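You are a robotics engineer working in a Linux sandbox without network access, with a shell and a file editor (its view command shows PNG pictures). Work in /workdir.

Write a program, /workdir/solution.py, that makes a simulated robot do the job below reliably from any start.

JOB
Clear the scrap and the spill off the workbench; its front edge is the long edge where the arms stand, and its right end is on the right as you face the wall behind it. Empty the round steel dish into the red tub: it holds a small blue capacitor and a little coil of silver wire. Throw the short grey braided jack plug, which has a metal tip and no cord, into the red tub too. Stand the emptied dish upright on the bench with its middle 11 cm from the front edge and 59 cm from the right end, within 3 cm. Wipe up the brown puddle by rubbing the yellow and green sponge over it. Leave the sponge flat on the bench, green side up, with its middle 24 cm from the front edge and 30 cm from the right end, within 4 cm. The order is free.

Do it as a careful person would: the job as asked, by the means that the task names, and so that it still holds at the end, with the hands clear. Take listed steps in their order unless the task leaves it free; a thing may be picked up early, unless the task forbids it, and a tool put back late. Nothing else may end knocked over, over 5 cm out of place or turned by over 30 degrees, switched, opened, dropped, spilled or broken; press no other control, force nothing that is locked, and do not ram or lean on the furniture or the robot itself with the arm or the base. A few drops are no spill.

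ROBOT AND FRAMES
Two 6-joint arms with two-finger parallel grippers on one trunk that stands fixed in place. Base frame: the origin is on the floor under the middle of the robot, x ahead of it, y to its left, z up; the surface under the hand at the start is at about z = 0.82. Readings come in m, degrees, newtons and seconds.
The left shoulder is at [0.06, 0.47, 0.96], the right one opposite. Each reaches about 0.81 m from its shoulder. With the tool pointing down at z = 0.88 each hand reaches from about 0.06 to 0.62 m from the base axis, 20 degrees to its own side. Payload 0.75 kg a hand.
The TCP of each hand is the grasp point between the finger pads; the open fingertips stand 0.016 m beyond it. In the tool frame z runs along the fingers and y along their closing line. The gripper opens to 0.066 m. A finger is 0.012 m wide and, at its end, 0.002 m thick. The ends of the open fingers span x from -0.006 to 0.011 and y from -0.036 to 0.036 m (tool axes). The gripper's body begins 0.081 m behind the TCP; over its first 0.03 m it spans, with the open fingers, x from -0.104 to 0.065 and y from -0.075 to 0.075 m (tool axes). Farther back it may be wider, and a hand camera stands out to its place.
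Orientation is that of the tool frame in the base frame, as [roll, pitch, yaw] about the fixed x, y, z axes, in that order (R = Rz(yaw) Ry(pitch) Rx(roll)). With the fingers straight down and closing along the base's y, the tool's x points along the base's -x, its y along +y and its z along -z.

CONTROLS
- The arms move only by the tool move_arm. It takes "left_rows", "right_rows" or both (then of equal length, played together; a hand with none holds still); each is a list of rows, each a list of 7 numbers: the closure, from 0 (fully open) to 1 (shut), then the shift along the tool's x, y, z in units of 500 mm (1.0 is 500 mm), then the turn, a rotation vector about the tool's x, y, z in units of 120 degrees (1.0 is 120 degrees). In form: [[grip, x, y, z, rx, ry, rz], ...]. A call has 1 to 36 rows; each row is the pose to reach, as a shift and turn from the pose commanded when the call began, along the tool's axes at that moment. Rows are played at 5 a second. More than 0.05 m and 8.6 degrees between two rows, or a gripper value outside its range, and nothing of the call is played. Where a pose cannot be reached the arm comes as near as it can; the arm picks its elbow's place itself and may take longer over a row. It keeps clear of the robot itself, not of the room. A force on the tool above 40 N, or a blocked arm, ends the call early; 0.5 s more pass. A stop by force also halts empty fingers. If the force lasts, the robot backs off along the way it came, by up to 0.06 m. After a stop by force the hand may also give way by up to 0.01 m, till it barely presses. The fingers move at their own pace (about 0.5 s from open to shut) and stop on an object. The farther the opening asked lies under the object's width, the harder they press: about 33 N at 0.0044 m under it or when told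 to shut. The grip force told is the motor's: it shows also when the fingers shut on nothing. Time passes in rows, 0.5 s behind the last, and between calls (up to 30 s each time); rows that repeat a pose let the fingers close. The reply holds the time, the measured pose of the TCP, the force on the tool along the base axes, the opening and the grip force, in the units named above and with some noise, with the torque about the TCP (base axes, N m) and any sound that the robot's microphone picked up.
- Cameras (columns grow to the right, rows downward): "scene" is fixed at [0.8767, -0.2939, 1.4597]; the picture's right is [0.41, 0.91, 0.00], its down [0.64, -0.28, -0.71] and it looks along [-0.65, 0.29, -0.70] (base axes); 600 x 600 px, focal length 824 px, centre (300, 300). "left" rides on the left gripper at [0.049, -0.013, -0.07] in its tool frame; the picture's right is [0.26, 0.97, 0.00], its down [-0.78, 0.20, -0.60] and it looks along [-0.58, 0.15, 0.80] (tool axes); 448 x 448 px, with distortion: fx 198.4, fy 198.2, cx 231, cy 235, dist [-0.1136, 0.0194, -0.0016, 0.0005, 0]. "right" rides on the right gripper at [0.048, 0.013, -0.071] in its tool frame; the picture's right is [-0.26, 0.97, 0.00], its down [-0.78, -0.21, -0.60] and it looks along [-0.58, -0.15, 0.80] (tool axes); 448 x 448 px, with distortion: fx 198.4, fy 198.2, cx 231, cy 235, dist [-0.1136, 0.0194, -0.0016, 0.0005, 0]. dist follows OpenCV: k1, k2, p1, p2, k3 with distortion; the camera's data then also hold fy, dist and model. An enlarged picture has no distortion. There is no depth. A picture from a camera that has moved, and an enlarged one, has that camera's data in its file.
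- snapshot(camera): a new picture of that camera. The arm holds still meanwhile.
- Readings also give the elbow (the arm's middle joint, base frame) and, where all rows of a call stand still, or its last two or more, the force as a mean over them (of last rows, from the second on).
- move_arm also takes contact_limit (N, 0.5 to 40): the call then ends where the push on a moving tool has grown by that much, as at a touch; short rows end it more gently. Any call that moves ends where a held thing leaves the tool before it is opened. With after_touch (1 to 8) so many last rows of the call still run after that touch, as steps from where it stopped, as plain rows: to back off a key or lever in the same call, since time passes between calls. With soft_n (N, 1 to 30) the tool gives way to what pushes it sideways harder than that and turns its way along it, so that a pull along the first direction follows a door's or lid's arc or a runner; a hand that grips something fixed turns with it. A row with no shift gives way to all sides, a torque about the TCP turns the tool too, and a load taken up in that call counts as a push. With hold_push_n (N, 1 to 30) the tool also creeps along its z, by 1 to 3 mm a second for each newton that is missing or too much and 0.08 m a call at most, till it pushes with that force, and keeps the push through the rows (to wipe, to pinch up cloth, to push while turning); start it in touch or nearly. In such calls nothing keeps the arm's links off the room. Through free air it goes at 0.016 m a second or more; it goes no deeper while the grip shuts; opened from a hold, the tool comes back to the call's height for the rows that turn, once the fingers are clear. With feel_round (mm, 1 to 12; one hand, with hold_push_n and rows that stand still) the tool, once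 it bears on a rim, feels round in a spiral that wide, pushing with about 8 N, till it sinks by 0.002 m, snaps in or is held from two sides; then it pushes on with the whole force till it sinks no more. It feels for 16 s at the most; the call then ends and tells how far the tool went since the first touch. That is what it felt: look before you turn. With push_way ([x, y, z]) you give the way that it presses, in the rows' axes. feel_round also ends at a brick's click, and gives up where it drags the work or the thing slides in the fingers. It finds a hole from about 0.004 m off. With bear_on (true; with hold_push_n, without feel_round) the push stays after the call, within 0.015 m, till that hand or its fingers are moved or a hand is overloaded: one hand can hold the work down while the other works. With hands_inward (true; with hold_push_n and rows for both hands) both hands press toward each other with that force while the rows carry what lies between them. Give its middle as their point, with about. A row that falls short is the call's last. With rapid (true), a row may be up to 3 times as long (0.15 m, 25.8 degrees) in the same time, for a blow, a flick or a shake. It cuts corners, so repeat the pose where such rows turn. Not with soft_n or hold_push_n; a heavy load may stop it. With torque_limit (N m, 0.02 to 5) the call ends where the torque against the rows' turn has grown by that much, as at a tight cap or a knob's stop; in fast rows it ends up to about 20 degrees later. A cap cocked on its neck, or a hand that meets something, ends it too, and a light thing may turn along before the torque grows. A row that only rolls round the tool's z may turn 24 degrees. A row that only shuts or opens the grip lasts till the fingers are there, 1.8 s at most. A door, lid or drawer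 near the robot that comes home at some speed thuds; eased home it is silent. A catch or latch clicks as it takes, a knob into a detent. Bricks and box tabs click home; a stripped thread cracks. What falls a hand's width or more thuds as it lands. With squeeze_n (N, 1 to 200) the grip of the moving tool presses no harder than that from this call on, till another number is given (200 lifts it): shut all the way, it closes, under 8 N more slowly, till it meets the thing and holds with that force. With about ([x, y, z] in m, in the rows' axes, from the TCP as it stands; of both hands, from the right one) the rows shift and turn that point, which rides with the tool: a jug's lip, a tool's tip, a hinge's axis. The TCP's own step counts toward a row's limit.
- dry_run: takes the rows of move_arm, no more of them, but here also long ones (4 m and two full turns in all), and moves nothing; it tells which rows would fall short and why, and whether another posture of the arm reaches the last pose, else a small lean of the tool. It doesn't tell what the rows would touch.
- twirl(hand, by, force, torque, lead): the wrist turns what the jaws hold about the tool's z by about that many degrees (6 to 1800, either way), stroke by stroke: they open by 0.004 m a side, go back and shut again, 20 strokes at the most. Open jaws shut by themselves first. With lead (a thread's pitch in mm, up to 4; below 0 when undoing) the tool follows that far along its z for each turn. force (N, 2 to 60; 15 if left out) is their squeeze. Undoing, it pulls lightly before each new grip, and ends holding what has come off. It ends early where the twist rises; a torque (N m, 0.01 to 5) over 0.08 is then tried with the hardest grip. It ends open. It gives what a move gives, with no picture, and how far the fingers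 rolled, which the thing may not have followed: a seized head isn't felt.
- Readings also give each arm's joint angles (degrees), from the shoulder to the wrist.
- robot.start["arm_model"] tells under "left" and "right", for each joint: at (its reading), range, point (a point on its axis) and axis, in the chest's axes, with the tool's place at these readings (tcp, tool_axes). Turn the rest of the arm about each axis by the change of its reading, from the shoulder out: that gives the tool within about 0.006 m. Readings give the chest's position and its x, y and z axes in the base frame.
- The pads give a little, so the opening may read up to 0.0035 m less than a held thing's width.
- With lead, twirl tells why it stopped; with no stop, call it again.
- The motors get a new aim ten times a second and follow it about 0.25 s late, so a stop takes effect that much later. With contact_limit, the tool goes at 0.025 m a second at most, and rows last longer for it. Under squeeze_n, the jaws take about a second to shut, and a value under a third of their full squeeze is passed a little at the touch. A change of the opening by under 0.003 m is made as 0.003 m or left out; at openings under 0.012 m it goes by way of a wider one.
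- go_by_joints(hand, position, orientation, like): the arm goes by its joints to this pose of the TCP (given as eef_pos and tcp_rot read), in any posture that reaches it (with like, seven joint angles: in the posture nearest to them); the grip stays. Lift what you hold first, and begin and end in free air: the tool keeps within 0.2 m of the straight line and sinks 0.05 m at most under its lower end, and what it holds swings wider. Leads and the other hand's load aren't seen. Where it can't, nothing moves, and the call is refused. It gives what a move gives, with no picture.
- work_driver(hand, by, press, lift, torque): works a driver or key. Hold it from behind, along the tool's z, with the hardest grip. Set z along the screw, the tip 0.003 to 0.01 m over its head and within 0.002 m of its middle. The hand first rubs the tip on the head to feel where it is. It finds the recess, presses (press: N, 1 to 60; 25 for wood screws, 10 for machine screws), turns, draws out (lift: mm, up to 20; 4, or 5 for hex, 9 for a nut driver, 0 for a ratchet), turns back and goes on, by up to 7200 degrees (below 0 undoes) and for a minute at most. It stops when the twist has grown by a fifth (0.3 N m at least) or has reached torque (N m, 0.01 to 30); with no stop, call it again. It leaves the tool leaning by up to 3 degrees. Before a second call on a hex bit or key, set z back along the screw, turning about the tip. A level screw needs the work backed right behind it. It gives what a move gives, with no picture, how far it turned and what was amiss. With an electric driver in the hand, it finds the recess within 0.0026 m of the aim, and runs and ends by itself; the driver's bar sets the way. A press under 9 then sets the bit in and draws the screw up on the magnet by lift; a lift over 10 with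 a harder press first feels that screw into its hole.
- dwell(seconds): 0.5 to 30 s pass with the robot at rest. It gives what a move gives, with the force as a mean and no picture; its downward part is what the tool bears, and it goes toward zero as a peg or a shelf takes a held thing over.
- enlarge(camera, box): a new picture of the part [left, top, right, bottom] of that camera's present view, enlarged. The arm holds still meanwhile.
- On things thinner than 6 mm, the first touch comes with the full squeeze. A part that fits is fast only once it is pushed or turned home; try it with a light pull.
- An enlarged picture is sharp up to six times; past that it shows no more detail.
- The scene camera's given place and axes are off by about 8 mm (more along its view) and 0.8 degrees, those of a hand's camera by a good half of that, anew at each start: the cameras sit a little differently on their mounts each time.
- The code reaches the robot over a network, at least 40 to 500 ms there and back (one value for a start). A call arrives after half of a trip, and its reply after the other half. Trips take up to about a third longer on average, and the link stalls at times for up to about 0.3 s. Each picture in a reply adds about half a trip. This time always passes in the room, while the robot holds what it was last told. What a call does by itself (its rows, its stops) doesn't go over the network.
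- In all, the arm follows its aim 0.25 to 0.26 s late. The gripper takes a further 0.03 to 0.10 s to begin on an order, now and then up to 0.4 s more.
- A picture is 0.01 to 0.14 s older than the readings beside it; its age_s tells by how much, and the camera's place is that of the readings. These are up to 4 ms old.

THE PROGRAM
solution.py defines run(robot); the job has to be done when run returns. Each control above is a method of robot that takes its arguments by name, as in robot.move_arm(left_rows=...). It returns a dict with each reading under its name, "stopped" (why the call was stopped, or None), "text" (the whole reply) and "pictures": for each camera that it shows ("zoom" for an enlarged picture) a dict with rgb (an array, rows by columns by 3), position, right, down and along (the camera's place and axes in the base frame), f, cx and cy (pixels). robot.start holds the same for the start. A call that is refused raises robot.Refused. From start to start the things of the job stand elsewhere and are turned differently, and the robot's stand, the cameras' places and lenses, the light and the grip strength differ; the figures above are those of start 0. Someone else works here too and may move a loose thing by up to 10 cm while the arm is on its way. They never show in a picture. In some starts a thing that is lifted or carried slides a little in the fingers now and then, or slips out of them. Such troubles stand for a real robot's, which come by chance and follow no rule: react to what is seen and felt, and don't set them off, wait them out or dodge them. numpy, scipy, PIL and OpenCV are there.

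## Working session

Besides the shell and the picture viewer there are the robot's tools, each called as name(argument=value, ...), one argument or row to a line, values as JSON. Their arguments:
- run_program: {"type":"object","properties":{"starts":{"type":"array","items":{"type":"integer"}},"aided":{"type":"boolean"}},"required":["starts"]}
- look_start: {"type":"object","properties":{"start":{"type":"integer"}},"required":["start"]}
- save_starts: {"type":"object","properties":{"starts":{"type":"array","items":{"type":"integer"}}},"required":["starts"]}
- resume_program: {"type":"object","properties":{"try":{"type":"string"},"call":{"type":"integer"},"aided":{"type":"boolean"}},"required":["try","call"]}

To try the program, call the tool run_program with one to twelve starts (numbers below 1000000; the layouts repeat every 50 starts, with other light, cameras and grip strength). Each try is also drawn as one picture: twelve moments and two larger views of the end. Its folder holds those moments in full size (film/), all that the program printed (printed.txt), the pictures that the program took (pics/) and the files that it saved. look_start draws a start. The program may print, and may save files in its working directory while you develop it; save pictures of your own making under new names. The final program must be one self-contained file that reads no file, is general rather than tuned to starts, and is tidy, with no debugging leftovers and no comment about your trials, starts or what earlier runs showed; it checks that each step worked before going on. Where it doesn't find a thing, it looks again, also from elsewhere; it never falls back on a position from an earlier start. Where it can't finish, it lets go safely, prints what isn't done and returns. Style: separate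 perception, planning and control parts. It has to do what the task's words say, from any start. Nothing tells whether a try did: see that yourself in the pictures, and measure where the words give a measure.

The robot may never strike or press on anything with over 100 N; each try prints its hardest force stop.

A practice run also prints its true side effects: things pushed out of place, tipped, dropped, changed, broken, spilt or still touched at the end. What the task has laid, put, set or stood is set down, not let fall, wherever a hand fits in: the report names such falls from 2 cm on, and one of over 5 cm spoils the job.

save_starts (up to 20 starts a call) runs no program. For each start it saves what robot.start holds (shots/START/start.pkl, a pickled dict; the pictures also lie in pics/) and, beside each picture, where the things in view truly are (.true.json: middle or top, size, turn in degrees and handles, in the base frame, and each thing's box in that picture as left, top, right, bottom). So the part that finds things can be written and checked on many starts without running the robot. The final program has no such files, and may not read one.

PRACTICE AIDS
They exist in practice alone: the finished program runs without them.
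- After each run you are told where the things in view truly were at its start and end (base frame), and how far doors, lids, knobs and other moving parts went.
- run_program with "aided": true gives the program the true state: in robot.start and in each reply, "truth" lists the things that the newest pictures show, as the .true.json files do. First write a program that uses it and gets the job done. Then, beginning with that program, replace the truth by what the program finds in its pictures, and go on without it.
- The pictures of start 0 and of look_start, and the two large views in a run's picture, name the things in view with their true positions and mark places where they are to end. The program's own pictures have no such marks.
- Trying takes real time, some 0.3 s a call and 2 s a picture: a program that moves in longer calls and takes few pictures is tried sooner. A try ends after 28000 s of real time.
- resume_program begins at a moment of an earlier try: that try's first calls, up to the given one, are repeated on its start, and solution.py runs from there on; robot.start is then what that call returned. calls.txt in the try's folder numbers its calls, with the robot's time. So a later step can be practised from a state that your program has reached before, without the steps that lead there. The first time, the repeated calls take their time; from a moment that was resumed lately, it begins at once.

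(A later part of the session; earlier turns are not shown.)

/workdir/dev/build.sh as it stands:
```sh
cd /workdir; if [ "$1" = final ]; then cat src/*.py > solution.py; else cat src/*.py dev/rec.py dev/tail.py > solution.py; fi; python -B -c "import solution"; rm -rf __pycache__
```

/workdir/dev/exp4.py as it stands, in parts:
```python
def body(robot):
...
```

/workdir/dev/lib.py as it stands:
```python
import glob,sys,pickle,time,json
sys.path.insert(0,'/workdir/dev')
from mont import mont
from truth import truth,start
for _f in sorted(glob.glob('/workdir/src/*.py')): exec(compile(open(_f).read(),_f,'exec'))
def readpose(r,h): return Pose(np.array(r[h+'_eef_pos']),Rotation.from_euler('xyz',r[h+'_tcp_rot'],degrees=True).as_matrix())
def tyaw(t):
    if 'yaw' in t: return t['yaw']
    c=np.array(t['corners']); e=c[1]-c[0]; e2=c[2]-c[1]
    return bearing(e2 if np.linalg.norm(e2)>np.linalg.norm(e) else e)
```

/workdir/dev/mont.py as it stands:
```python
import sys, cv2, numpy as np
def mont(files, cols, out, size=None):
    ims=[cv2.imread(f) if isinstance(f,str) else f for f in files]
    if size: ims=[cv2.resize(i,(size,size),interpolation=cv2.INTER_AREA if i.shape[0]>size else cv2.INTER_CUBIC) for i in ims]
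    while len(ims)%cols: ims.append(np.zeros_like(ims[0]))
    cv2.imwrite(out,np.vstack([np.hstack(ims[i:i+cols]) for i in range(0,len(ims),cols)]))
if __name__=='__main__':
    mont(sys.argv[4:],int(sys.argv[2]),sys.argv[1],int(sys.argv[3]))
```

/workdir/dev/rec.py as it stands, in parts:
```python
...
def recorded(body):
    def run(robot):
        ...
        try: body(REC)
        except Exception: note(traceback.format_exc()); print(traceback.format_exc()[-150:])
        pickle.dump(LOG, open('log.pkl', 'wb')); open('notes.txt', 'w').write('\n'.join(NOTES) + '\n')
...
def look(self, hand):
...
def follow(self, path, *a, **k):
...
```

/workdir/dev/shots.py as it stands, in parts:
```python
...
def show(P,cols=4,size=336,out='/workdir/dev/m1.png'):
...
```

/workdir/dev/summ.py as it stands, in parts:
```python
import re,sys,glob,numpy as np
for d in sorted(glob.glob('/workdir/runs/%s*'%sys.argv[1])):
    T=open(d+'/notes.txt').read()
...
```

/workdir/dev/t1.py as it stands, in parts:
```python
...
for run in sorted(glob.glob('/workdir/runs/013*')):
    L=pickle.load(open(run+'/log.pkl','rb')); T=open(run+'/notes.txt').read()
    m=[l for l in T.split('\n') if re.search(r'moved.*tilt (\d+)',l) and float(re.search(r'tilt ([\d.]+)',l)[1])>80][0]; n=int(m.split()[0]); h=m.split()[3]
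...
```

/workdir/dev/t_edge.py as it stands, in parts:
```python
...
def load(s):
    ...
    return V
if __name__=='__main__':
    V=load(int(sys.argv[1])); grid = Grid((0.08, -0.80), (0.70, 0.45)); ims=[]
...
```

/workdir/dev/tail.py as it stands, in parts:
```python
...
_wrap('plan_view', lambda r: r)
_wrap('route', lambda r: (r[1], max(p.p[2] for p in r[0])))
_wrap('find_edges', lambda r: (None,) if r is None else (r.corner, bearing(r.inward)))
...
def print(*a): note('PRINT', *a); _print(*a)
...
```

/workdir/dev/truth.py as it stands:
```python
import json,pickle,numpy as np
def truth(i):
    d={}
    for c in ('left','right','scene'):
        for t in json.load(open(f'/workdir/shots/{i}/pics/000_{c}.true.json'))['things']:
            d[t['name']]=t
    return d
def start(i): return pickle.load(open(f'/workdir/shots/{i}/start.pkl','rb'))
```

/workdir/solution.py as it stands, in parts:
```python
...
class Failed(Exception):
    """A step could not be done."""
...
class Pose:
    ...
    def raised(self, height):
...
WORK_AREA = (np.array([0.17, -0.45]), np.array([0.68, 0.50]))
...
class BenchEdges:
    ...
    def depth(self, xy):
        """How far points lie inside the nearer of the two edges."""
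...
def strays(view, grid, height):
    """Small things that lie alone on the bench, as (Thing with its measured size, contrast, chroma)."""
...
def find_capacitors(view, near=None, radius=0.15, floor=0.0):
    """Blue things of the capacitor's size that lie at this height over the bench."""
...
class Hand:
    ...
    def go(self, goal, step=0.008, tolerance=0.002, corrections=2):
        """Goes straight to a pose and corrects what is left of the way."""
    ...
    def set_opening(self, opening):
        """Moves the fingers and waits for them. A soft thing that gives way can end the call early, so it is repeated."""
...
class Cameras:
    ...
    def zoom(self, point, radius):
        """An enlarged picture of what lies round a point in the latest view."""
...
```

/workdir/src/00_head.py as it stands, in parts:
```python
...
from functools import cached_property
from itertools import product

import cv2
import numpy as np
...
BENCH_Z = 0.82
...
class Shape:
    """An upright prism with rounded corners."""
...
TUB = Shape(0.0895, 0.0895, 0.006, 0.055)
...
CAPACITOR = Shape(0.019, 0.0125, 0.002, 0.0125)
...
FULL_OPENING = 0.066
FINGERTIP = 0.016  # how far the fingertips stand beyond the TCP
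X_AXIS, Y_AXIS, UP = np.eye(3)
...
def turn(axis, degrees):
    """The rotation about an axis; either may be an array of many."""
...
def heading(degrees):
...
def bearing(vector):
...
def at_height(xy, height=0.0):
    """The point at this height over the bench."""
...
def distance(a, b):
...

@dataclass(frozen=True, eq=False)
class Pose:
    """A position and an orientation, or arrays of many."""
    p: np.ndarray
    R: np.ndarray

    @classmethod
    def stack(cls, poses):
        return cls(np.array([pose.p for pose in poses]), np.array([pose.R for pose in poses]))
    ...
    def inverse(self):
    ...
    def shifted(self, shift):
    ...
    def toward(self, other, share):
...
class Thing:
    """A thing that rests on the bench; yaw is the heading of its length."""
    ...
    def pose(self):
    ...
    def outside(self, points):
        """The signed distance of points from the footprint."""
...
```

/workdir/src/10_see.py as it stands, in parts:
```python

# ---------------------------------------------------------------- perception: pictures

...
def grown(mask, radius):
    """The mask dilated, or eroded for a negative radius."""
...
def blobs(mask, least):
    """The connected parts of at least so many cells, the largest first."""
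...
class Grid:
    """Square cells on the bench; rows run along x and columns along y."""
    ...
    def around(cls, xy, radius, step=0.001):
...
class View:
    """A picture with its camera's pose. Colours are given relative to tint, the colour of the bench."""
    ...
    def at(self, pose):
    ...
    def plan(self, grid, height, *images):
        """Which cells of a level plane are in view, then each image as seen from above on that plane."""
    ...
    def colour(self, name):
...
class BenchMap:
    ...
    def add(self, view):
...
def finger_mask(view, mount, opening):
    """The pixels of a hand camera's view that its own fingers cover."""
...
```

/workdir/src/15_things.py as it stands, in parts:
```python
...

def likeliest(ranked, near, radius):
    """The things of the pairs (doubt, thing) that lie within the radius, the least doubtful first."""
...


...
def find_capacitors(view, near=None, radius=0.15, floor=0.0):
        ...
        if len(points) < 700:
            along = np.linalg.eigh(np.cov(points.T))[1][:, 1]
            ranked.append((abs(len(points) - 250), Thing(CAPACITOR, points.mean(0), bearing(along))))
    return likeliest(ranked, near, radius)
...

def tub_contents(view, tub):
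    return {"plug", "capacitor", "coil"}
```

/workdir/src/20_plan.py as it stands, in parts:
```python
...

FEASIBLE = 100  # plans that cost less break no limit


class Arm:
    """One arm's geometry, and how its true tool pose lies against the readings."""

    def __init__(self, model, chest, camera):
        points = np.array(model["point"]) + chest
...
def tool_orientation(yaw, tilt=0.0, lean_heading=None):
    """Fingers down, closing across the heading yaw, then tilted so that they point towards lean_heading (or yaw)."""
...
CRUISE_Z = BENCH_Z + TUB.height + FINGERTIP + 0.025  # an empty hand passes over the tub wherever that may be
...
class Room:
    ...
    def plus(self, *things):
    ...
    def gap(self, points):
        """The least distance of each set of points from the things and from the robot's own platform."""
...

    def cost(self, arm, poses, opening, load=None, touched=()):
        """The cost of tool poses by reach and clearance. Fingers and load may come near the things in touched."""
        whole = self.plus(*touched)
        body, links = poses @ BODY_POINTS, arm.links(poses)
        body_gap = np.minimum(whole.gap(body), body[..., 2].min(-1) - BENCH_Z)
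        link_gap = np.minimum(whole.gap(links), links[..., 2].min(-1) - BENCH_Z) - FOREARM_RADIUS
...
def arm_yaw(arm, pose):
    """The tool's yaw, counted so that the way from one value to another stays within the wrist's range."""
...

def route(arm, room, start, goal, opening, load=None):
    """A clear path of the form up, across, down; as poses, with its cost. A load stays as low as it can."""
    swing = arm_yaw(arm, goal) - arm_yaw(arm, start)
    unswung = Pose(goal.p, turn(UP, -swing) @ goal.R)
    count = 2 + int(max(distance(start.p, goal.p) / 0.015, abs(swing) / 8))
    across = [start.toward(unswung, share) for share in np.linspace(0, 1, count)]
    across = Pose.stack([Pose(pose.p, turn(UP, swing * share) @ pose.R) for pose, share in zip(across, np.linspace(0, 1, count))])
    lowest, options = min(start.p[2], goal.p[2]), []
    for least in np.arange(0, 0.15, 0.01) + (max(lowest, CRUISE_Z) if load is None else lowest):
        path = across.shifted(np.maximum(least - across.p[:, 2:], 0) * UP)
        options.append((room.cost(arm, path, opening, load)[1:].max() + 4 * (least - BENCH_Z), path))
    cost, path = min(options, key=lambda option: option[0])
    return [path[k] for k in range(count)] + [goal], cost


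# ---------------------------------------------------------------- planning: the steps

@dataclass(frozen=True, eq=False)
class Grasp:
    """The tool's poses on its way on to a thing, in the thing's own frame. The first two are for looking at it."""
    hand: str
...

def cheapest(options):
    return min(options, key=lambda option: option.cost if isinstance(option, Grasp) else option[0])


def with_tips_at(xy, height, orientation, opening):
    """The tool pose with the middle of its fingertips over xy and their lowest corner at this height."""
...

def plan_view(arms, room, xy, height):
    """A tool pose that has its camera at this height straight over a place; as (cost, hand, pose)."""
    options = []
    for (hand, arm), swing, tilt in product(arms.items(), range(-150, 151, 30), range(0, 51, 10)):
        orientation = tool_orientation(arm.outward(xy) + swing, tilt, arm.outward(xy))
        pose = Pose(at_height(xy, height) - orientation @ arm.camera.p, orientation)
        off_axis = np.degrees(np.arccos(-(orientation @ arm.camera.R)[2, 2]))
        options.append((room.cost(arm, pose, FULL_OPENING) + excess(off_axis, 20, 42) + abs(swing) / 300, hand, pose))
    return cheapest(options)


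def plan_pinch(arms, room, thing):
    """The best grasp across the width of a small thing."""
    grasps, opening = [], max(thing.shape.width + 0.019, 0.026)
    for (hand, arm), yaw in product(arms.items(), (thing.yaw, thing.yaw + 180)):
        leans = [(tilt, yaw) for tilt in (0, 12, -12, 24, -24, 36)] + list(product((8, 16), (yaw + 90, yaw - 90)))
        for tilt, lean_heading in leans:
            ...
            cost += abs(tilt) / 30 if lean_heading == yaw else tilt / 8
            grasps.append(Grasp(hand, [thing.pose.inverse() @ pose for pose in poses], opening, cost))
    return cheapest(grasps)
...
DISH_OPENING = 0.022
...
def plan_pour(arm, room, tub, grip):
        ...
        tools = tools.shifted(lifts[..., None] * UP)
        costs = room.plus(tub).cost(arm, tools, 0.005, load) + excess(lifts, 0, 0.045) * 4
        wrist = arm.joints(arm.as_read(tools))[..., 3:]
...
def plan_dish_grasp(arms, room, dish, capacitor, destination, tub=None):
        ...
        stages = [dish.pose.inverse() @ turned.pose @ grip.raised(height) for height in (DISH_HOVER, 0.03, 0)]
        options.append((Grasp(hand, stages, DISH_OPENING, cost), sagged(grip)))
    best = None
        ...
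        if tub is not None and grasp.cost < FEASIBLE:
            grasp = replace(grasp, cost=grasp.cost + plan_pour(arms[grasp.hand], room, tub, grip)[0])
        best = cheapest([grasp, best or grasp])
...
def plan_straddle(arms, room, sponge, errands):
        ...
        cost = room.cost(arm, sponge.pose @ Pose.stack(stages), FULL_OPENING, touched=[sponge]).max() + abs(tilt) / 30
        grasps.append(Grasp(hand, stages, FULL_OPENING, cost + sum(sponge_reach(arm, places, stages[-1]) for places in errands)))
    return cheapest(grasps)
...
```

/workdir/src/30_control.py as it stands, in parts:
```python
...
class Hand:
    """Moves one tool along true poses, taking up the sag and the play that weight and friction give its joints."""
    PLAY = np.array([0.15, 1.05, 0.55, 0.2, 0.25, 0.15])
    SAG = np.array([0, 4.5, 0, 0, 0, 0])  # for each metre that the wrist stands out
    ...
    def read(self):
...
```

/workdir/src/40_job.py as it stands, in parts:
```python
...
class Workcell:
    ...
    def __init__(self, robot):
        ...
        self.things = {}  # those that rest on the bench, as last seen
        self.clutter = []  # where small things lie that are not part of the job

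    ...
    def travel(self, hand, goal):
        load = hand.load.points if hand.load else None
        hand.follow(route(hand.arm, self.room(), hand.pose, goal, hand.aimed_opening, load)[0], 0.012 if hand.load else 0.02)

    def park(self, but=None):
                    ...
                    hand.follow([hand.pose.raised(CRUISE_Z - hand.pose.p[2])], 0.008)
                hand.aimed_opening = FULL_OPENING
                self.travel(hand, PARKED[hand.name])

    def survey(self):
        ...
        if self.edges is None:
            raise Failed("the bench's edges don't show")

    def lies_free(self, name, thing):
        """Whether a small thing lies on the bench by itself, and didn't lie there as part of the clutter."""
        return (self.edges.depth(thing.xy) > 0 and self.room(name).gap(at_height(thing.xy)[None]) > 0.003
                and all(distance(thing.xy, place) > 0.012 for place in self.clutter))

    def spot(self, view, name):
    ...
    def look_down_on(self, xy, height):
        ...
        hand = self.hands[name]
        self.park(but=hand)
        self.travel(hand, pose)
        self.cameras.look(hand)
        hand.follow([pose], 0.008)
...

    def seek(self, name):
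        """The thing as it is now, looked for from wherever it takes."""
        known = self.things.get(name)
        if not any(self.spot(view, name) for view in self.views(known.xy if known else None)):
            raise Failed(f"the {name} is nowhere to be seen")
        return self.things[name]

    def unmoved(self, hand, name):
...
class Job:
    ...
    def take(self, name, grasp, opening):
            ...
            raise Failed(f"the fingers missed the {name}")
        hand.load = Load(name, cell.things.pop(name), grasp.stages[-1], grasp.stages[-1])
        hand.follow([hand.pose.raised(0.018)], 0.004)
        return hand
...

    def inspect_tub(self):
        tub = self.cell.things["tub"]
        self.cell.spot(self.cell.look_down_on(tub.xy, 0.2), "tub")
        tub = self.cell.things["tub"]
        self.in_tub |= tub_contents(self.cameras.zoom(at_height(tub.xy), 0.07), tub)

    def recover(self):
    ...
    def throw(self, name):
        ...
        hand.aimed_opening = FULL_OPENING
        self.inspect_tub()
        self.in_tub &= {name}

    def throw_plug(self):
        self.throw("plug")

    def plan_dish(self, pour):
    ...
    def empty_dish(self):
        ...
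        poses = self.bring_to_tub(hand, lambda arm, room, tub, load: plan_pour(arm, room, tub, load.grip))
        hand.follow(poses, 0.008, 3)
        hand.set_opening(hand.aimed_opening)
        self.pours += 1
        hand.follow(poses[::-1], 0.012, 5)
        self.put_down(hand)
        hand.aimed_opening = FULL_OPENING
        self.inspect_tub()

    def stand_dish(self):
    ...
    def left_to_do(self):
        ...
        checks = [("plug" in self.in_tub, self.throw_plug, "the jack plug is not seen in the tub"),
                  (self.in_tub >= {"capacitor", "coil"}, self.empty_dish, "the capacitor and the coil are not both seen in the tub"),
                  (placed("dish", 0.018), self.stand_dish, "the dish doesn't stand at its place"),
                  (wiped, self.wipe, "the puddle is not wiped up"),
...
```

```bash
cd /workdir; sed -n '/STEP empty_dish/,/STEP wipe/p' runs/013_start9/notes.txt | cut -c1-165 | grep -v "route" | head -42; cd dev; python - <<'E'
import pickle,numpy as np
np.set_printoptions(precision=2,suppress=True,linewidth=200)
for o in pickle.load(open('play_013_start9.pkl','rb')):
    if np.abs(o['short']).max()>1.2: print(o['n'],o['h'],o['short'],o['q'])
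E
python shots.py 013_start9 52 62 right 4 300
```

```text
 50 133.2 #### STEP empty_dish
 51 133.2 find tub [Thing(0.5187 -0.0073 172.8)] true [[0.517, -0.008, 0.847], 173, 0]
 52 133.2 find dish [Thing(0.5337 -0.1279 0.0)] true [[0.53, -0.13, 0.834], -90, 0]
 53 133.2 plan_dish_grasp right 0.9331 Pose([-0.0355  0.0122  0.0269] yaw 67.5 tilt 32.0)
 55 147.0     moved right Pose([ 0.4982 -0.1157  0.8969] yaw 67.5 tilt 32.0) err [ 1.4 -0.1  3.1] [ 0.2 -0.3  0.4] F [4.5, 3.5, 5.9] w 0.0218
 56 147.0   look right 76 Pose([ 0.4976 -0.1186  0.8991] yaw 67.5 tilt 31.4) [ 4.1 -3.3 -1.5] [ 2.4  4.6 -5.5]
 56 147.0 find dish [Thing(0.5316 -0.1280 0.0)] true [[0.53, -0.13, 0.834], -90, 0]
 57 150.4     moved right Pose([ 0.4961 -0.1158  0.8769] yaw 67.5 tilt 32.0) err [-0.5  0.5 -0.8] [-0.3  0.   0.1] F [5, 2.3, 5.9] w 0.0218
 58 150.4   look right 80 Pose([ 0.4955 -0.1154  0.877 ] yaw 67.5 tilt 31.8) [ 4.1 -3.4 -0.6] [ 2.5  4.5 -5.6]
 58 150.4 find dish [Thing(0.5320 -0.1283 0.0)] true [[0.53, -0.13, 0.834], -90, 0]
 59 154.5     moved right Pose([ 0.4965 -0.1161  0.8469] yaw 67.5 tilt 32.0) err [-0.3  0.5  0.4] [-0.   0.2 -0.2] F [4, 4.6, 6.4] w 0.0218
 60 154.5   look right NOT LOCATED Pose([ 0.4962 -0.1156  0.8473] yaw 67.3 tilt 31.9) [ 4.1 -3.4 -0.6] [ 2.5  4.5 -5.6]
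 61 157.0 grip right [0] 0.0043 33
 62 158.8     moved right Pose([ 0.4975 -0.1153  0.8641] yaw 67.6 tilt 32.2) err [ 1.4 -2.1 -3.3] [-0.1  0.7 -0.7] F [-3.6, -2.7, -10.1] w 0.0028
 63 158.8   look right 50 Pose([ 0.499  -0.1177  0.8589] yaw 66.9 tilt 32.5) [ 4.2 -3.7 -2.5] [ 3.3  4.7 -5.7]
 63 158.8 held [ 0.5349 -0.1285  0.8406] 9.082 true [[0.529, -0.13, 0.843], -90, 9]
 65 168.7     moved right Pose([0.4435 0.0432 0.9264] yaw 51.6 tilt 31.5) err [-1.  -1.   0.3] [ 0.1 -0.1 -0.2] F [2.4, 2, 5.8] w 0.0028
 66 168.7   look right 56 Pose([0.4437 0.0399 0.9251] yaw 51.2 tilt 32.3) [ 5.3 -6.  -4.1] [ 2.9  3.6 -5.7]
 66 168.7 find tub [Thing(0.5185 -0.0074 82.2)] true [[0.517, -0.008, 0.847], 173, 0]
 67 168.7   look right 56 Pose([0.4438 0.04   0.9254] yaw 51.2 tilt 32.3) [ 5.4 -5.9 -3.8] [ 2.9  3.6 -5.7]
 67 168.7 held [0.4764 0.0182 0.9122] 1.027 true [[0.471, 0.017, 0.914], -106, 1]
 68 174.7     moved right Pose([0.4359 0.0295 0.9261] yaw 61.7 tilt 31.2) err [-0.2  1.4 -3.1] [-0.   0.2  0.1] F [15.3, 23.7, -0.9] w 0.0028
 71 188.8     moved right Pose([ 0.5346 -0.0406  0.9692] yaw -145.9 tilt 114.6) err [0.8 1.5 0.6] [ 0.1 -0.1 -0.1] F [-20.3, -9.3, 6.7] w 0.0026
 72 190.6 grip right [0] 0.0028 33.3
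 74 199.5     moved right Pose([0.4359 0.0295 0.9261] yaw 61.7 tilt 31.2) err [-0.8 -0.1 -5.3] [-0.6  0.4  0.3] F [16.9, 22.8, -1.6] w 0.0028
 75 199.5   look right 60 Pose([0.4347 0.0291 0.9212] yaw 62.3 tilt 29.9) [ 5.  -6.1 -3.4] [ 2.5  4.  -5.7]
 75 199.5 held [0.4723 0.0134 0.9083] 0.8336 true [[0.466, 0.012, 0.91], -95, 3]
 76 205.0     moved right Pose([0.3683 0.0722 0.8652] yaw 58.2 tilt 30.7) err [2.2 0.1 3.9] [ 0.1 -0.4 -0.5] F [2.9, 5.8, 4.8] w 0.0028
 77 205.0   look right 65 Pose([0.3722 0.0718 0.8692] yaw 57.2 tilt 31.3) [ 6.7 -6.6 -3.3] [ 2.4  3.6 -6.1]
 77 205.0 held [0.4091 0.0522 0.8552] 2.044 true [[0.401, 0.052, 0.858], -100, 2]
 78 209.0     moved right Pose([0.3671 0.0726 0.8482] yaw 57.9 tilt 32.3) err [-0.4  1.1 -0.4] [-0.   0.2  0.1] F [0.7, 6.7, 5.5] w 0.0028
 79 211.0 grip right [0.022] 0.0217 0.1
 80 214.0     moved right Pose([0.366  0.0726 0.8932] yaw 58.1 tilt 32.3) err [-0.5 -1.5 -3.9] [-0.4  0.2  0. ] F [-1.4, -3.4, -9.5] w 0.0217
 80 214.0 plan_view 0.623 right Pose([ 0.551  -0.0131  0.9474] yaw -81.7 tilt 40.0)
 83 226.1     moved right Pose([ 0.551  -0.0131  0.9474] yaw -81.7 tilt 40.0) err [ 1.3 -0.7  4.6] [ 0.2 -0.3 -0.4] F [4.7, 5.6, 6.7] w 0.0658
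 84 226.1   look right 68 Pose([ 0.5517 -0.0076  0.9551] yaw -81.9 tilt 40.3) [ 6.1 -0.4 -0.2] [ 3.1  4.5 -5.1]
 85 229.9     moved right Pose([ 0.551  -0.0131  0.9474] yaw -81.7 tilt 40.0) err [-0.   1.2 -4.1] [-0.1  0.3 -0.1] F [22, 19.7, 1.4] w 0.0658
 86 229.9   look right 73 Pose([ 0.5513 -0.0119  0.943 ] yaw -81.9 tilt 39.8) [ 6.4 -0.4 -0.6] [ 3.2  4.4 -5.2]
 86 229.9 find tub [Thing(0.5201 -0.0067 173.1)] true [[0.517, -0.008, 0.847], 173, 0]
 87 229.9 tub_contents {'coil', 'plug', 'capacitor'}
 89 242.6     moved right Pose([ 0.27 -0.42  1.1 ] yaw 0.0 tilt 0.0) err [-0.4  0.4 -0.5] [ 0.1 -0.1  0.1] F [9, 3.2, 5.7] w 0.0658
 90 242.6 find tub [Thing(0.5191 -0.0076 83.4)] true [[0.517, -0.008, 0.847], 173, 0]
9 left [ 0.16 -1.26  1.53 -0.27 -1.19  0.16] [-55.71  55.47  13.81  -0.   110.72 -55.71]
73 right [ 0.24  0.75 -1.19 -1.37  0.31  0.89] [44.92 55.32 38.67 28.66 48.99 14.87]
81 right [-0.03  3.13 -6.25 -0.13  3.2  -0.32] [55.14 66.79  0.   -4.54 99.74 43.12]
```

View /workdir/dev/m1.png

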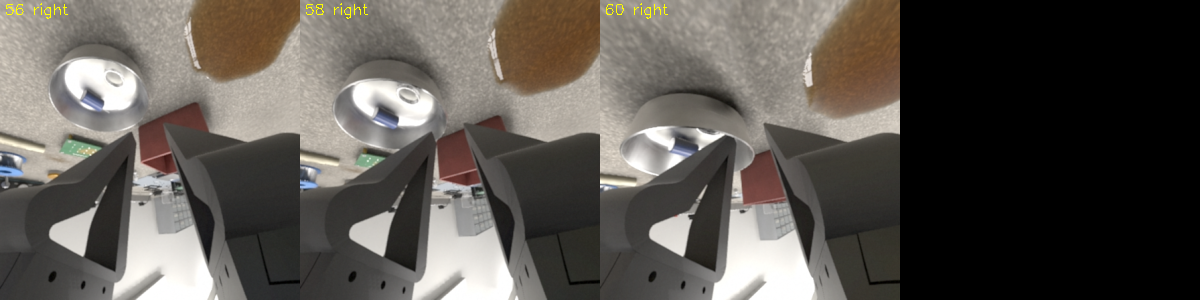

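```bash
cd /workdir/dev; cat > tub_data.py <<'E'
from lib import *
import re
def items(pat):
    for run in sorted(glob.glob('/workdir/runs/%s*'%pat)):
        L=pickle.load(open(run+'/log.pkl','rb')); T=open(run+'/notes.txt').read(); pic={n:r for name,n,kw,r in L if r.get('pictures')}
        V={n:kw for name,n,kw,r in L if name=='view'}
        for m in re.finditer(r'find tub \[Thing\((\S+) (\S+) (\S+)\)\].*\n *(\d+) +\S+ tub_contents (.*)',T):
            n=int(m[4]); kw=V[n-1]; v=View(pic[n]['pictures']['zoom'],kw['tint']).at(Pose(kw['p'],kw['R'])); v.fingers=finger_mask(v,Pose(kw['mp'],kw['mR']),kw['opening'])
            yield run.split('/')[-1],n,v,Thing(TUB,np.array([float(m[1]),float(m[2])]),float(m[3])),{t['name']:t for t in pic[n].get('truth') or []}
if __name__=='__main__':
    D=[(r,n,v.rgb,v.tint,v.fingers,v.pose.p,v.pose.R,v.focal,v.centre,t.xy,t.yaw,tr) for p in sys.argv[1:] for r,n,v,t,tr in items(p)]
    pickle.dump(D,open('tub.pkl','wb')); print(len(D))
    ims=[]
    for d in D:
        im=cv2.resize((255*(d[2][...,::-1]/255.)**0.7).astype(np.uint8),(300,300),interpolation=cv2.INTER_AREA); im[cv2.resize(d[4].astype(np.uint8),(300,300))>0,1]+=40; cv2.putText(im,'%s %d'%d[:2],(4,14),0,0.5,(0,255,255),1); ims.append(im)
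    mont(ims[:12],4,'m1.png')
E
python tub_data.py 013
```

```text
12
```

View /workdir/dev/m1.png

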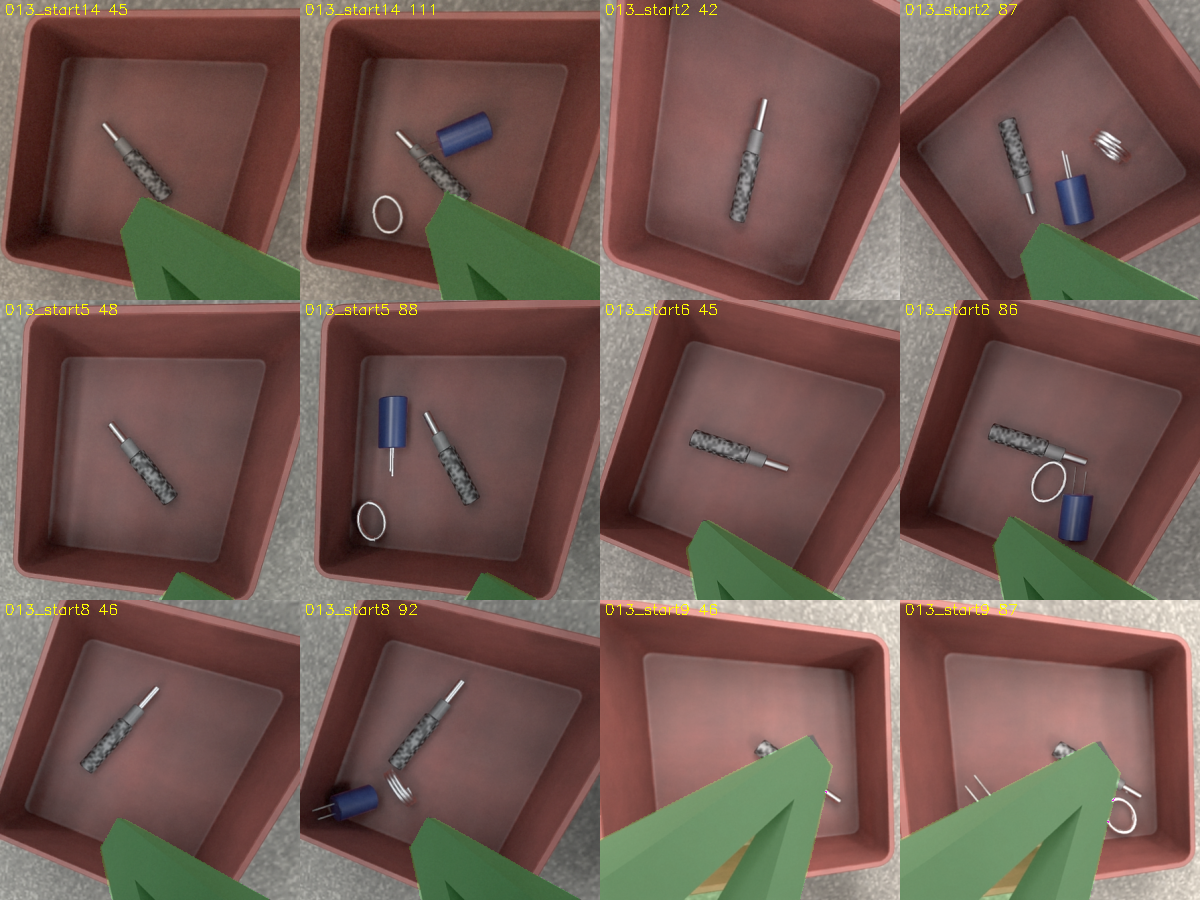

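```bash
cd /workdir && python - <<'E'
def sub(p,a,b):
    s=open(p).read(); assert s.count(a)==1,(p,a,s.count(a)); open(p,'w').write(s.replace(a,b))
T='src/15_things.py'
sub(T,'''def tub_contents(view, tub):
    return {"plug", "capacitor", "coil"}
''','''def tub_contents(view, tub):
    """The scrap that a close view from above shows in the tub. The coil is the grey that the other two don't explain."""
    grid = Grid.around(tub.xy, 0.075, 0.0005)
    points, cell_area = grid.points(0.006), (1000 * grid.step) ** 2
    seen, chroma, blue = view.plan(grid, 0.006, view.chroma, view.colour("blue"))
    at_rim = view.pose.p + (points - view.pose.p) * (view.pose.p[2] - BENCH_Z - TUB.height) / (view.pose.p[2] - points[..., 2:])
    inside = grown(seen, -3) & (tub.outside(at_rim) < -0.005)
    if inside.sum() * cell_area < 1000:
        return set()
    grey, blue = inside & (chroma < 0.55 * np.median(chroma[inside])), inside & (blue > 0.5)
    solid = grown(grown(grey & ~grown(blue, 5), -4), 4)
    contents = set()
    for name, mask, least, length, width in (("capacitor", blue, 50, 0.056, 0.018), ("plug", solid, 125, 0.068, 0.011)):
        for blob in blobs(mask, least / cell_area)[:1]:
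            contents.add(name)
            xy = points[blob][:, :2]
            grey &= Thing(Shape(length, width, 0, 0), xy.mean(0), long_way(xy)).outside(points) > 0
    return contents | ({"coil"} if np.sum(blobs(grey, 3 / cell_area)) * cell_area > 12 else set())
''')
sub(T,'''            along = np.linalg.eigh(np.cov(points.T))[1][:, 1]
            ranked.append((abs(len(points) - 250), Thing(CAPACITOR, points.mean(0), bearing(along))))''','''            ranked.append((abs(len(points) - 250), Thing(CAPACITOR, points.mean(0), long_way(points))))''')
sub(T,'''def likeliest(''','''def long_way(xy):
    """The heading along which places spread most."""
    return bearing(np.linalg.eigh(np.cov(xy.T))[1][:, 1])


def likeliest(''')
P='src/20_plan.py'
s=open(P).read(); a=s.index('def plan_view('); b=s.index('def plan_pinch(')
s=s[:a]+'''def plan_view(arms, room, xy, height):
    """A tool pose whose camera sees a place from this height and about straight above; as (cost, hand, pose)."""
    options, rim = [], at_height(xy + 0.05 * heading(np.arange(0, 360, 15)))
    for (hand, arm), swing, tilt, short in product(arms.items(), range(-160, 161, 20), range(0, 51, 10), (0, 0.02, 0.035)):
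        outward = arm.outward(xy)
        orientation = tool_orientation(outward + swing, tilt, outward)
        pose = Pose(at_height(xy - short * heading(outward), height) - orientation @ arm.camera.p, orientation)
        rays = pose.inverse() @ rim - arm.camera.p
        off_axis = np.degrees(np.arccos(rays @ arm.camera.R[:, 2] / np.linalg.norm(rays, axis=1)))
        x, y, _ = (arm.camera.p + rays * (FINGERTIP - arm.camera.p[2]) / rays[:, 2:]).T
        hidden = np.mean((off_axis > 46) | ((np.abs(y) > FULL_OPENING / 2 - 0.003) & (x < 0.011)))
        options.append((room.cost(arm, pose, FULL_OPENING) + 6 * hidden + 15 * short + abs(swing) / 400, hand, pose))
    return cheapest(options)


'''+s[b:]
s=s.replace('''    def cost(self, arm, poses, opening, load=None, touched=()):
        """The cost of tool poses by reach and clearance. Fingers and load may come near the things in touched."""
''','''    def cost(self, arm, poses, opening, load=None, touched=(), margin=0.0):
        """The cost of tool poses by reach and clearance.

        Fingers and load may come near the things in touched; the hand's body keeps an added margin from all things.
        """
''').replace("np.minimum(whole.gap(body), body[..., 2].min(-1) - BENCH_Z)","np.minimum(whole.gap(body) - margin, body[..., 2].min(-1) - BENCH_Z)")
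s=s.replace("costs = room.plus(tub).cost(arm, tools, 0.005, load) +","costs = room.plus(tub).cost(arm, tools, 0.005, load, margin=0.018) +")
a=s.index('def route('); b=s.index('# ---------------------------------------------------------------- planning: the steps')
s=s[:a]+'''def route(arm, room, start, goal, opening, load=None):
    """The cost and the poses of a path of the form up, across, down. A load stays as low as it can.

    Where the straight way is out of reach, the path bows toward the shoulder.
    """
    swing = arm_yaw(arm, goal) - arm_yaw(arm, start)
    unswung = Pose(goal.p, turn(UP, -swing) @ goal.R)
    shares = np.linspace(0, 1, 3 + int(max(distance(start.p, goal.p) / 0.015, abs(swing) / 8)))
    across = Pose.stack([start.toward(unswung, share) for share in shares])
    across = Pose(across.p, turn(UP, swing * shares) @ across.R)
    inward = at_height(-heading(arm.outward(across.p)) * np.sin(np.pi * shares)[:, None], -BENCH_Z)
    lowest, options = min(start.p[2], goal.p[2]), []
    for least, bow in product(np.arange(0, 0.15, 0.01) + (max(lowest, CRUISE_Z) if load is None else lowest), (0, 0.03, 0.07)):
        path = across.shifted(np.maximum(least - across.p[:, 2:], 0) * UP + bow * inward)
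        cost = room.cost(arm, path, opening, load)[1:].max() + 4 * (least - BENCH_Z) + 6 * bow
        options.append((cost, [path[k] for k in range(len(shares))] + [goal]))
    return cheapest(options)


'''+s[b:]
ch='''def cheapest(options):
    return min(options, key=lambda option: option.cost if isinstance(option, Grasp) else option[0])


'''
s=s.replace(ch,'').replace('''FEASIBLE = 100  # plans that cost less break no limit
''','''FEASIBLE = 100  # plans that cost less break no limit


def cheapest(options):
    """The best of some plans, each of which begins with its cost."""
    return min(options, key=lambda option: option[0])
''')
s=s.replace('''@dataclass(frozen=True, eq=False)
class Grasp:
    """The tool's poses on its way on to a thing, in the thing's own frame. The first two are for looking at it."""
    hand: str
    stages: list
    opening: float
    cost: float
''','''class Grasp(NamedTuple):
    """The stages are the tool's poses on its way on to a thing, in the thing's frame. The first two are for looking."""
    cost: float
    hand: str
    stages: list
    opening: float
''')
s=s.replace("Grasp(hand, [thing.pose.inverse() @ pose for pose in poses], opening, cost)","Grasp(cost, hand, [thing.pose.inverse() @ pose for pose in poses], opening)")
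s=s.replace("Grasp(hand, stages, DISH_OPENING, cost)","Grasp(cost, hand, stages, DISH_OPENING)").replace("replace(grasp, cost=grasp.cost +","grasp._replace(cost=grasp.cost +")
s=s.replace("        grasps.append(Grasp(hand, stages, FULL_OPENING, cost + sum(sponge_reach(arm, places, stages[-1]) for places in errands)))","        cost += sum(sponge_reach(arm, places, stages[-1]) for places in errands)\n        grasps.append(Grasp(cost, hand, stages, FULL_OPENING))")
open(P,'w').write(s)
sub('src/00_head.py',"from itertools import product\n","from itertools import product\nfrom typing import NamedTuple\n")
sub('src/30_control.py',"[0.15, 1.05, 0.55, 0.2, 0.25, 0.15]","[0.22, 1.15, 0.45, 0.2, 0.25, 0.15]")
sub('src/40_job.py',"hand.aimed_opening, load)[0], 0.012","hand.aimed_opening, load)[1], 0.012")
sub('dev/tail.py',"(r[1], max(p.p[2] for p in r[0]))","(r[0], max(p.p[2] for p in r[1]))")
E
cd dev; cat > t_tub.py <<'E'
from lib import *
src=open('/workdir/src/15_things.py').read(); src=src[src.index('def tub_contents'):].replace("    return contents |","    G.append((grey,solid,blue,inside)); print('%5.0f %5.0f %5.0f'%(np.sum(blobs(grey, 3 / cell_area)) * cell_area,max([b.sum() for b in blobs(solid,1)]+[0])*cell_area,blue.sum()*cell_area),end=' ')\n    return contents |"); exec(src); G=[]
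def mk(rgb,tint,fi,p,R,fo,ce):
    v=View(dict(rgb=rgb,right=[1,0,0],down=[0,1,0],along=[0,0,1],position=[0,0,0],f=1,cx=0,cy=0),tint).at(Pose(p,R)); v.focal,v.centre,v.fingers=fo,ce,fi; return v
for r,n,rgb,tint,fi,p,R,fo,ce,xy,yaw,tr in pickle.load(open('tub.pkl','rb')):
    print(r,n,sorted(tub_contents(mk(rgb,tint,fi,p,R,fo,ce),Thing(TUB,xy,yaw))))
mont([np.dstack([b*255,s*200,g*255]).astype(np.uint8)|(i*40).astype(np.uint8)[...,None] for g,s,b,i in G[:12]],4,'m1.png')
E
python t_tub.py; python t_plan.py | cut -c1-140 | awk '{print}' | sed 's/plug.*| dish/dish/; s/| sp.*| view/view/'
```

```text
    0   236     0 013_start14 45 ['plug']
  100   172   221 013_start14 111 ['capacitor', 'coil', 'plug']
    0   242     0 013_start2 42 ['plug']
   68   241   226 013_start2 87 ['capacitor', 'coil', 'plug']
    0   241     0 013_start5 48 ['plug']
   79   238   232 013_start5 88 ['capacitor', 'coil', 'plug']
    0   238     0 013_start6 45 ['plug']
   43   247   214 013_start6 86 ['capacitor', 'coil', 'plug']
    0   242     0 013_start8 46 ['plug']
    0   245   210 013_start8 92 ['capacitor', 'plug']
   41    19     0 013_start9 46 ['coil']
  136    14     0 013_start9 87 ['coil']
0 [0. 0.] dish r 1.2 t42 [0. 0.] view l 0.5 7s
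1 [0. 5.] dish l 0.9 t41 [ 0. -0.] view l 0.4 8s
2 [ 0. 10.] dish l 0.7 t32 [0. 0.] view l 0.3 5s
3 [0. 0.] dish r 1.6 t42 [0. 0.] view l 0.4 7s
4 [5. 5.] dish l 1.5 t42 [ 0. -0.] view l 0.4 7s
5 [-5. 10.] dish l 1.0 t31 [0. 0.] view l 0.3 8s
6 [ 5. 10.] dish l 0.9 t42 [0. 0.] view l 0.4 5s
7 [0. 5.] dish l 0.9 t42 [ 0. -0.] view l 0.4 8s
8 [0. 5.] dish l 0.9 t42 [ 0. -0.] view l 0.4 7s
9 [5. 0.] dish r 1.0 t42 [0. 0.] view r 0.9 8s
10 [5. 5.] dish l 1.6 t42 [ 0. -0.] view l 0.4 8s
11 [0. 0.] dish r 2.0 t42 [-2.  0.] view l 0.4 7s
12 [5. 5.] dish r 2.3 t42 [ 0. -0.] view l 0.8 6s
13 [ 0. 10.] dish l 0.8 t31 [0. 0.] view l 0.4 5s
14 [5. 0.] dish l 203.3 t20 [0. 0.] view l 0.4 7s
15 [-5.  5.] dish l 1.1 t31 [ 0. -0.] view l 0.4 7s
16 [0. 5.] dish l 1.0 t42 [ 0. -0.] view l 0.4 6s
17 [0. 5.] dish l 0.8 t41 [ 0. -0.] view l 0.4 5s
18 [0. 5.] dish l 1.6 t41 [ 0. -0.] view l 0.4 7s
19 [ 0. 10.] dish l 0.6 t32 [0. 0.] view l 0.3 5s
20 [0. 0.] dish r 1.2 t42 [0. 0.] view l 0.4 6s
21 [0. 5.] dish l 1.4 t31 [ 0. -0.] view l 0.4 6s
22 [-5.  0.] dish r 1.3 t20 [0. 0.] view r 0.4 5s
23 [5. 0.] dish r 1.2 t42 [0. 0.] view r 0.9 5s
24 [ 5. 10.] dish l 0.9 t41 [0. 0.] view l 0.4 3s
25 [0. 5.] dish r 1.2 t42 [ 0. -0.] view l 0.4 6s
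26 [0. 5.] dish l 1.0 t42 [ 0. -0.] view l 0.4 7s
27 [ 0. 10.] dish l 0.9 t42 [0. 0.] view l 0.4 6s
28 [-5.  5.] dish l 1.1 t31 [ 0. -0.] view l 0.4 6s
29 [0. 5.] dish l 1.4 t42 [ 0. -0.] view l 0.4 6s
```

```bash
cd /workdir && python - <<'E'
T='src/15_things.py'
s=open(T).read()
s=s[:s.index('def tub_contents')]+'''def tub_contents(view, tub):
    """The scrap that a close view from above shows in the tub. The coil is the grey that the other two don't explain."""
    grid = Grid.around(tub.xy, 0.075, 0.0005)
    points, cells_a_mm2 = grid.points(0.006), 4
    seen, chroma, blue = view.plan(grid, 0.006, view.chroma, view.colour("blue"))
    eye = view.pose.p
    opening = tub.outside(eye + (points - eye) * (eye[2] - BENCH_Z - TUB.height) / (eye[2] - points[..., 2:])) < -0.005
    inside = opening & grown(seen, -3)
    if inside.sum() < opening.sum() / 3:
        return set()
    grey, blue = inside & (chroma < 0.55 * np.median(chroma[inside])), inside & (blue > 0.5)
    solid = grown(grown(grey & ~grown(blue, 6), 1), -6)
    solid = grown(solid, 5)
    contents = set()
    for name, mask, least, length, width in (("capacitor", blue, 50, 0.056, 0.018), ("plug", solid, 135, 0.068, 0.011)):
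        for blob in blobs(mask, least * cells_a_mm2)[:1]:
            contents.add(name)
            xy = points[blob][:, :2]
            with_pins = Thing(Shape(length, width, 0, 0), xy.mean(0), long_way(xy)).outside(points) < 0
            grey &= ~with_pins | (solid & ~blob)
    if np.sum(blobs(grey, 3 * cells_a_mm2)) > 14 * cells_a_mm2 and ("plug" in contents or inside.sum() > 0.95 * opening.sum()):
        contents.add("coil")
    return contents
'''.replace('''    solid = grown(grown(grey & ~grown(blue, 6), 1), -6)
    solid = grown(solid, 5)
''','''    solid = grown(grown(grown(grey & ~grown(blue, 6), 1), -6), 5)
''')
open(T,'w').write(s)
E
cd dev; sed -i 's/.replace("    return contents |",/.replace("    return contents\\n",/; s/\\n    return contents |")/\\n    return contents\\n")/; s/3 \/ cell_area/12/; s/\* \?cell_area/\/4/g' t_tub.py; python t_tub.py
```

```text
    0   232     0 013_start14 45 ['plug']
  100   171   221 013_start14 111 ['capacitor', 'coil', 'plug']
    0   243     0 013_start2 42 ['plug']
   68   238   226 013_start2 87 ['capacitor', 'coil', 'plug']
    0   240     0 013_start5 48 ['plug']
   79   237   232 013_start5 88 ['capacitor', 'coil', 'plug']
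    0   236     0 013_start6 45 ['plug']
   43   249   214 013_start6 86 ['capacitor', 'coil', 'plug']
    0   242     0 013_start8 46 ['plug']
   67   241   210 013_start8 92 ['capacitor', 'coil', 'plug']
   41     0     0 013_start9 46 []
  136     0     0 013_start9 87 []
```

```bash
cd /workdir && python - <<'E'
def sub(p,a,b):
    s=open(p).read(); assert s.count(a)==1,(p,a,s.count(a)); open(p,'w').write(s.replace(a,b))
P='src/20_plan.py'; J='src/40_job.py'
sub(P,'''    """The stages are the tool's poses on its way on to a thing, in the thing's frame. The first two are for looking."""
    cost: float
    hand: str
    stages: list
    opening: float
''','''    """A way of taking a thing. Poses are the tool's, in the thing's frame."""
    cost: float
    hand: str
    opening: float
    stages: list  # on the way on to the thing; the first two are for looking at it
    grip: Pose  # once the fingers have closed
''')
sub(P,'''            grasps.append(Grasp(cost, hand, [thing.pose.inverse() @ pose for pose in poses], opening))
''','''            stages = [thing.pose.inverse() @ pose for pose in poses]
            grasps.append(Grasp(cost, hand, opening, stages, stages[-1]))
''')
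sub(P,"Grasp(cost, hand, stages, DISH_OPENING)","Grasp(cost, hand, DISH_OPENING, stages, stages[-1])")
sub(P,'''        cost += sum(sponge_reach(arm, places, stages[-1]) for places in errands)
        grasps.append(Grasp(cost, hand, stages, FULL_OPENING))''','''        grip = Pose(stages[-1].p * (1, 0, 1), level)
        grasps.append(Grasp(cost + sum(sponge_reach(arm, places, grip) for places in errands), hand, FULL_OPENING, stages, grip))''')
sub(J,"grasp.stages[-1], grasp.stages[-1])\n        hand.follow([hand.pose.raised(0.018)], 0.004)","grasp.grip, grasp.grip)\n        hand.go(hand.pose.raised(0.024), 0.004, 0.005, 1)")
sub(J,'''    def inspect_tub(self):
        tub = self.cell.things["tub"]
        self.cell.spot(self.cell.look_down_on(tub.xy, 0.2), "tub")
        tub = self.cell.things["tub"]
        self.in_tub |= tub_contents(self.cameras.zoom(at_height(tub.xy), 0.07), tub)
''','''    def inspect_tub(self, *expected):
        """Notes which of the expected things lie in the tub; looks from a second place if one doesn't show."""
        cell = self.cell
        for height, aside in ((0.2, 0.0), (0.24, 0.025)):
            if not self.in_tub >= set(expected):
                cell.spot(cell.look_down_on(cell.things["tub"].xy + (0, aside), height), "tub")
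                tub = cell.things["tub"]
                self.in_tub |= tub_contents(self.cameras.zoom(at_height(tub.xy), 0.07), tub) & set(expected)
''')
sub(J,'''        self.inspect_tub()
        self.in_tub &= {name}

    def throw_plug(self):
        self.throw("plug")
''','''        self.inspect_tub(name)

    def throw_plug(self):
        self.throw("plug")

    def gather(self, name):
        """Deals with a thing from the dish that hasn't reached the tub: it lies on the bench, or else still in the dish."""
        self.inspect_tub(name)
        if name in self.in_tub:
            return
        if self.cell.search(name):
            self.throw(name)
        elif self.pours < 2:
            self.empty_dish()
        else:
            raise Failed(f"the {name} is nowhere to be seen")

    def gather_capacitor(self):
        self.gather("capacitor")

    def gather_coil(self):
        self.gather("coil")
''')
sub(J,'''        hand.follow(poses, 0.008, 3)
        hand.set_opening(hand.aimed_opening)
        self.pours += 1
        hand.follow(poses[::-1], 0.012, 5)
        self.put_down(hand)
        hand.aimed_opening = FULL_OPENING
        self.inspect_tub()
''','''        for part in (poses[:7], poses[7:10], poses[10:]):
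            hand.follow(part, 0.008, 3)
            self.cameras.look(hand)
        self.pours += 1
        hand.follow([pose.raised(0.012) for pose in poses[::-1]], 0.012, 5)
        self.put_down(hand)
        self.inspect_tub("capacitor", "coil")
''')
sub(J,"        hand.aimed_opening = FULL_OPENING\n        self.inspect_tub(name)","        self.inspect_tub(name)")
sub(J,"        self.park(but=hand)\n        self.travel(hand, pose)","        self.park(but=hand)\n        hand.aimed_opening = FULL_OPENING\n        self.travel(hand, pose)")
sub(J,'''                  (self.in_tub >= {"capacitor", "coil"}, self.empty_dish, "the capacitor and the coil are not both seen in the tub"),
''','''                  (self.pours > 0 or self.in_tub >= {"capacitor", "coil"}, self.empty_dish, "the dish is not emptied"),
                  ("capacitor" in self.in_tub, self.gather_capacitor, "the capacitor is not seen in the tub"),
                  ("coil" in self.in_tub, self.gather_coil, "the coil is not seen in the tub"),
''')
sub(J,'''    def seek(self, name):
        """The thing as it is now, looked for from wherever it takes."""
        known = self.things.get(name)
        if not any(self.spot(view, name) for view in self.views(known.xy if known else None)):
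            raise Failed(f"the {name} is nowhere to be seen")
        return self.things[name]
''','''    def search(self, name):
        """Looks for a thing from wherever it takes, and says whether it is found."""
        known = self.things.get(name)
        return any(self.spot(view, name) for view in self.views(known.xy if known else None))

    def seek(self, name):
        if not self.search(name):
            raise Failed(f"the {name} is nowhere to be seen")
        return self.things[name]
''')
sub(J,'''            raise Failed("the bench's edges don't show")
''','''            raise Failed("the bench's edges don't show")
        self.clutter = [thing.xy for thing in find_capacitors(scene) + [found[0] for found in strays(scene, Grid(*WORK_AREA), 0.003)]]
''')
sub(J,'''        """Whether a small thing lies on the bench by itself, and didn't lie there as part of the clutter."""
        return (self.edges.depth(thing.xy) > 0 and self.room(name).gap(at_height(thing.xy)[None]) > 0.003
                and all(distance(thing.xy, place) > 0.012 for place in self.clutter))
''','''        """Whether scrap lies on the bench by itself. What comes from the dish can't be what lay there all along."""
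        return (self.edges.depth(thing.xy) > 0 and self.room(name).gap(at_height(thing.xy)[None]) > 0.003
                and (name == "plug" or all(distance(thing.xy, place) > 0.012 for place in self.clutter)))
''')
sub(J,"# where small things lie that are not part of the job","# where small things lay at first")
E
cat > dev/build.sh <<'E'
cd /workdir; if [ "$1" = final ]; then cat src/*.py > solution.py; else cat src/*.py dev/rec.py dev/tail.py $1 > solution.py; fi; python -B -c "import solution"; rm -rf __pycache__
E
cat > dev/exp_spill.py <<'E'
_pp = plan_pour
_ed = Job.empty_dish
FAKE = []
def empty_dish(self):
    FAKE[:] = [self.cell.things['dish'].xy + (-0.01, -0.02)] if not self.pours else []
    if self.pours: raise KeyboardInterrupt
    return _ed(self)
Job.empty_dish = empty_dish
def plan_pour(arm, room, tub, grip):
    return _pp(arm, room.plus(tub), replace(tub, xy=FAKE[0]), grip) if FAKE else _pp(arm, room, tub, grip)
E
sed -i 's/except Exception: note/except BaseException: note/' dev/rec.py; sh dev/build.sh dev/exp_spill.py
```

```text
(no output)
```

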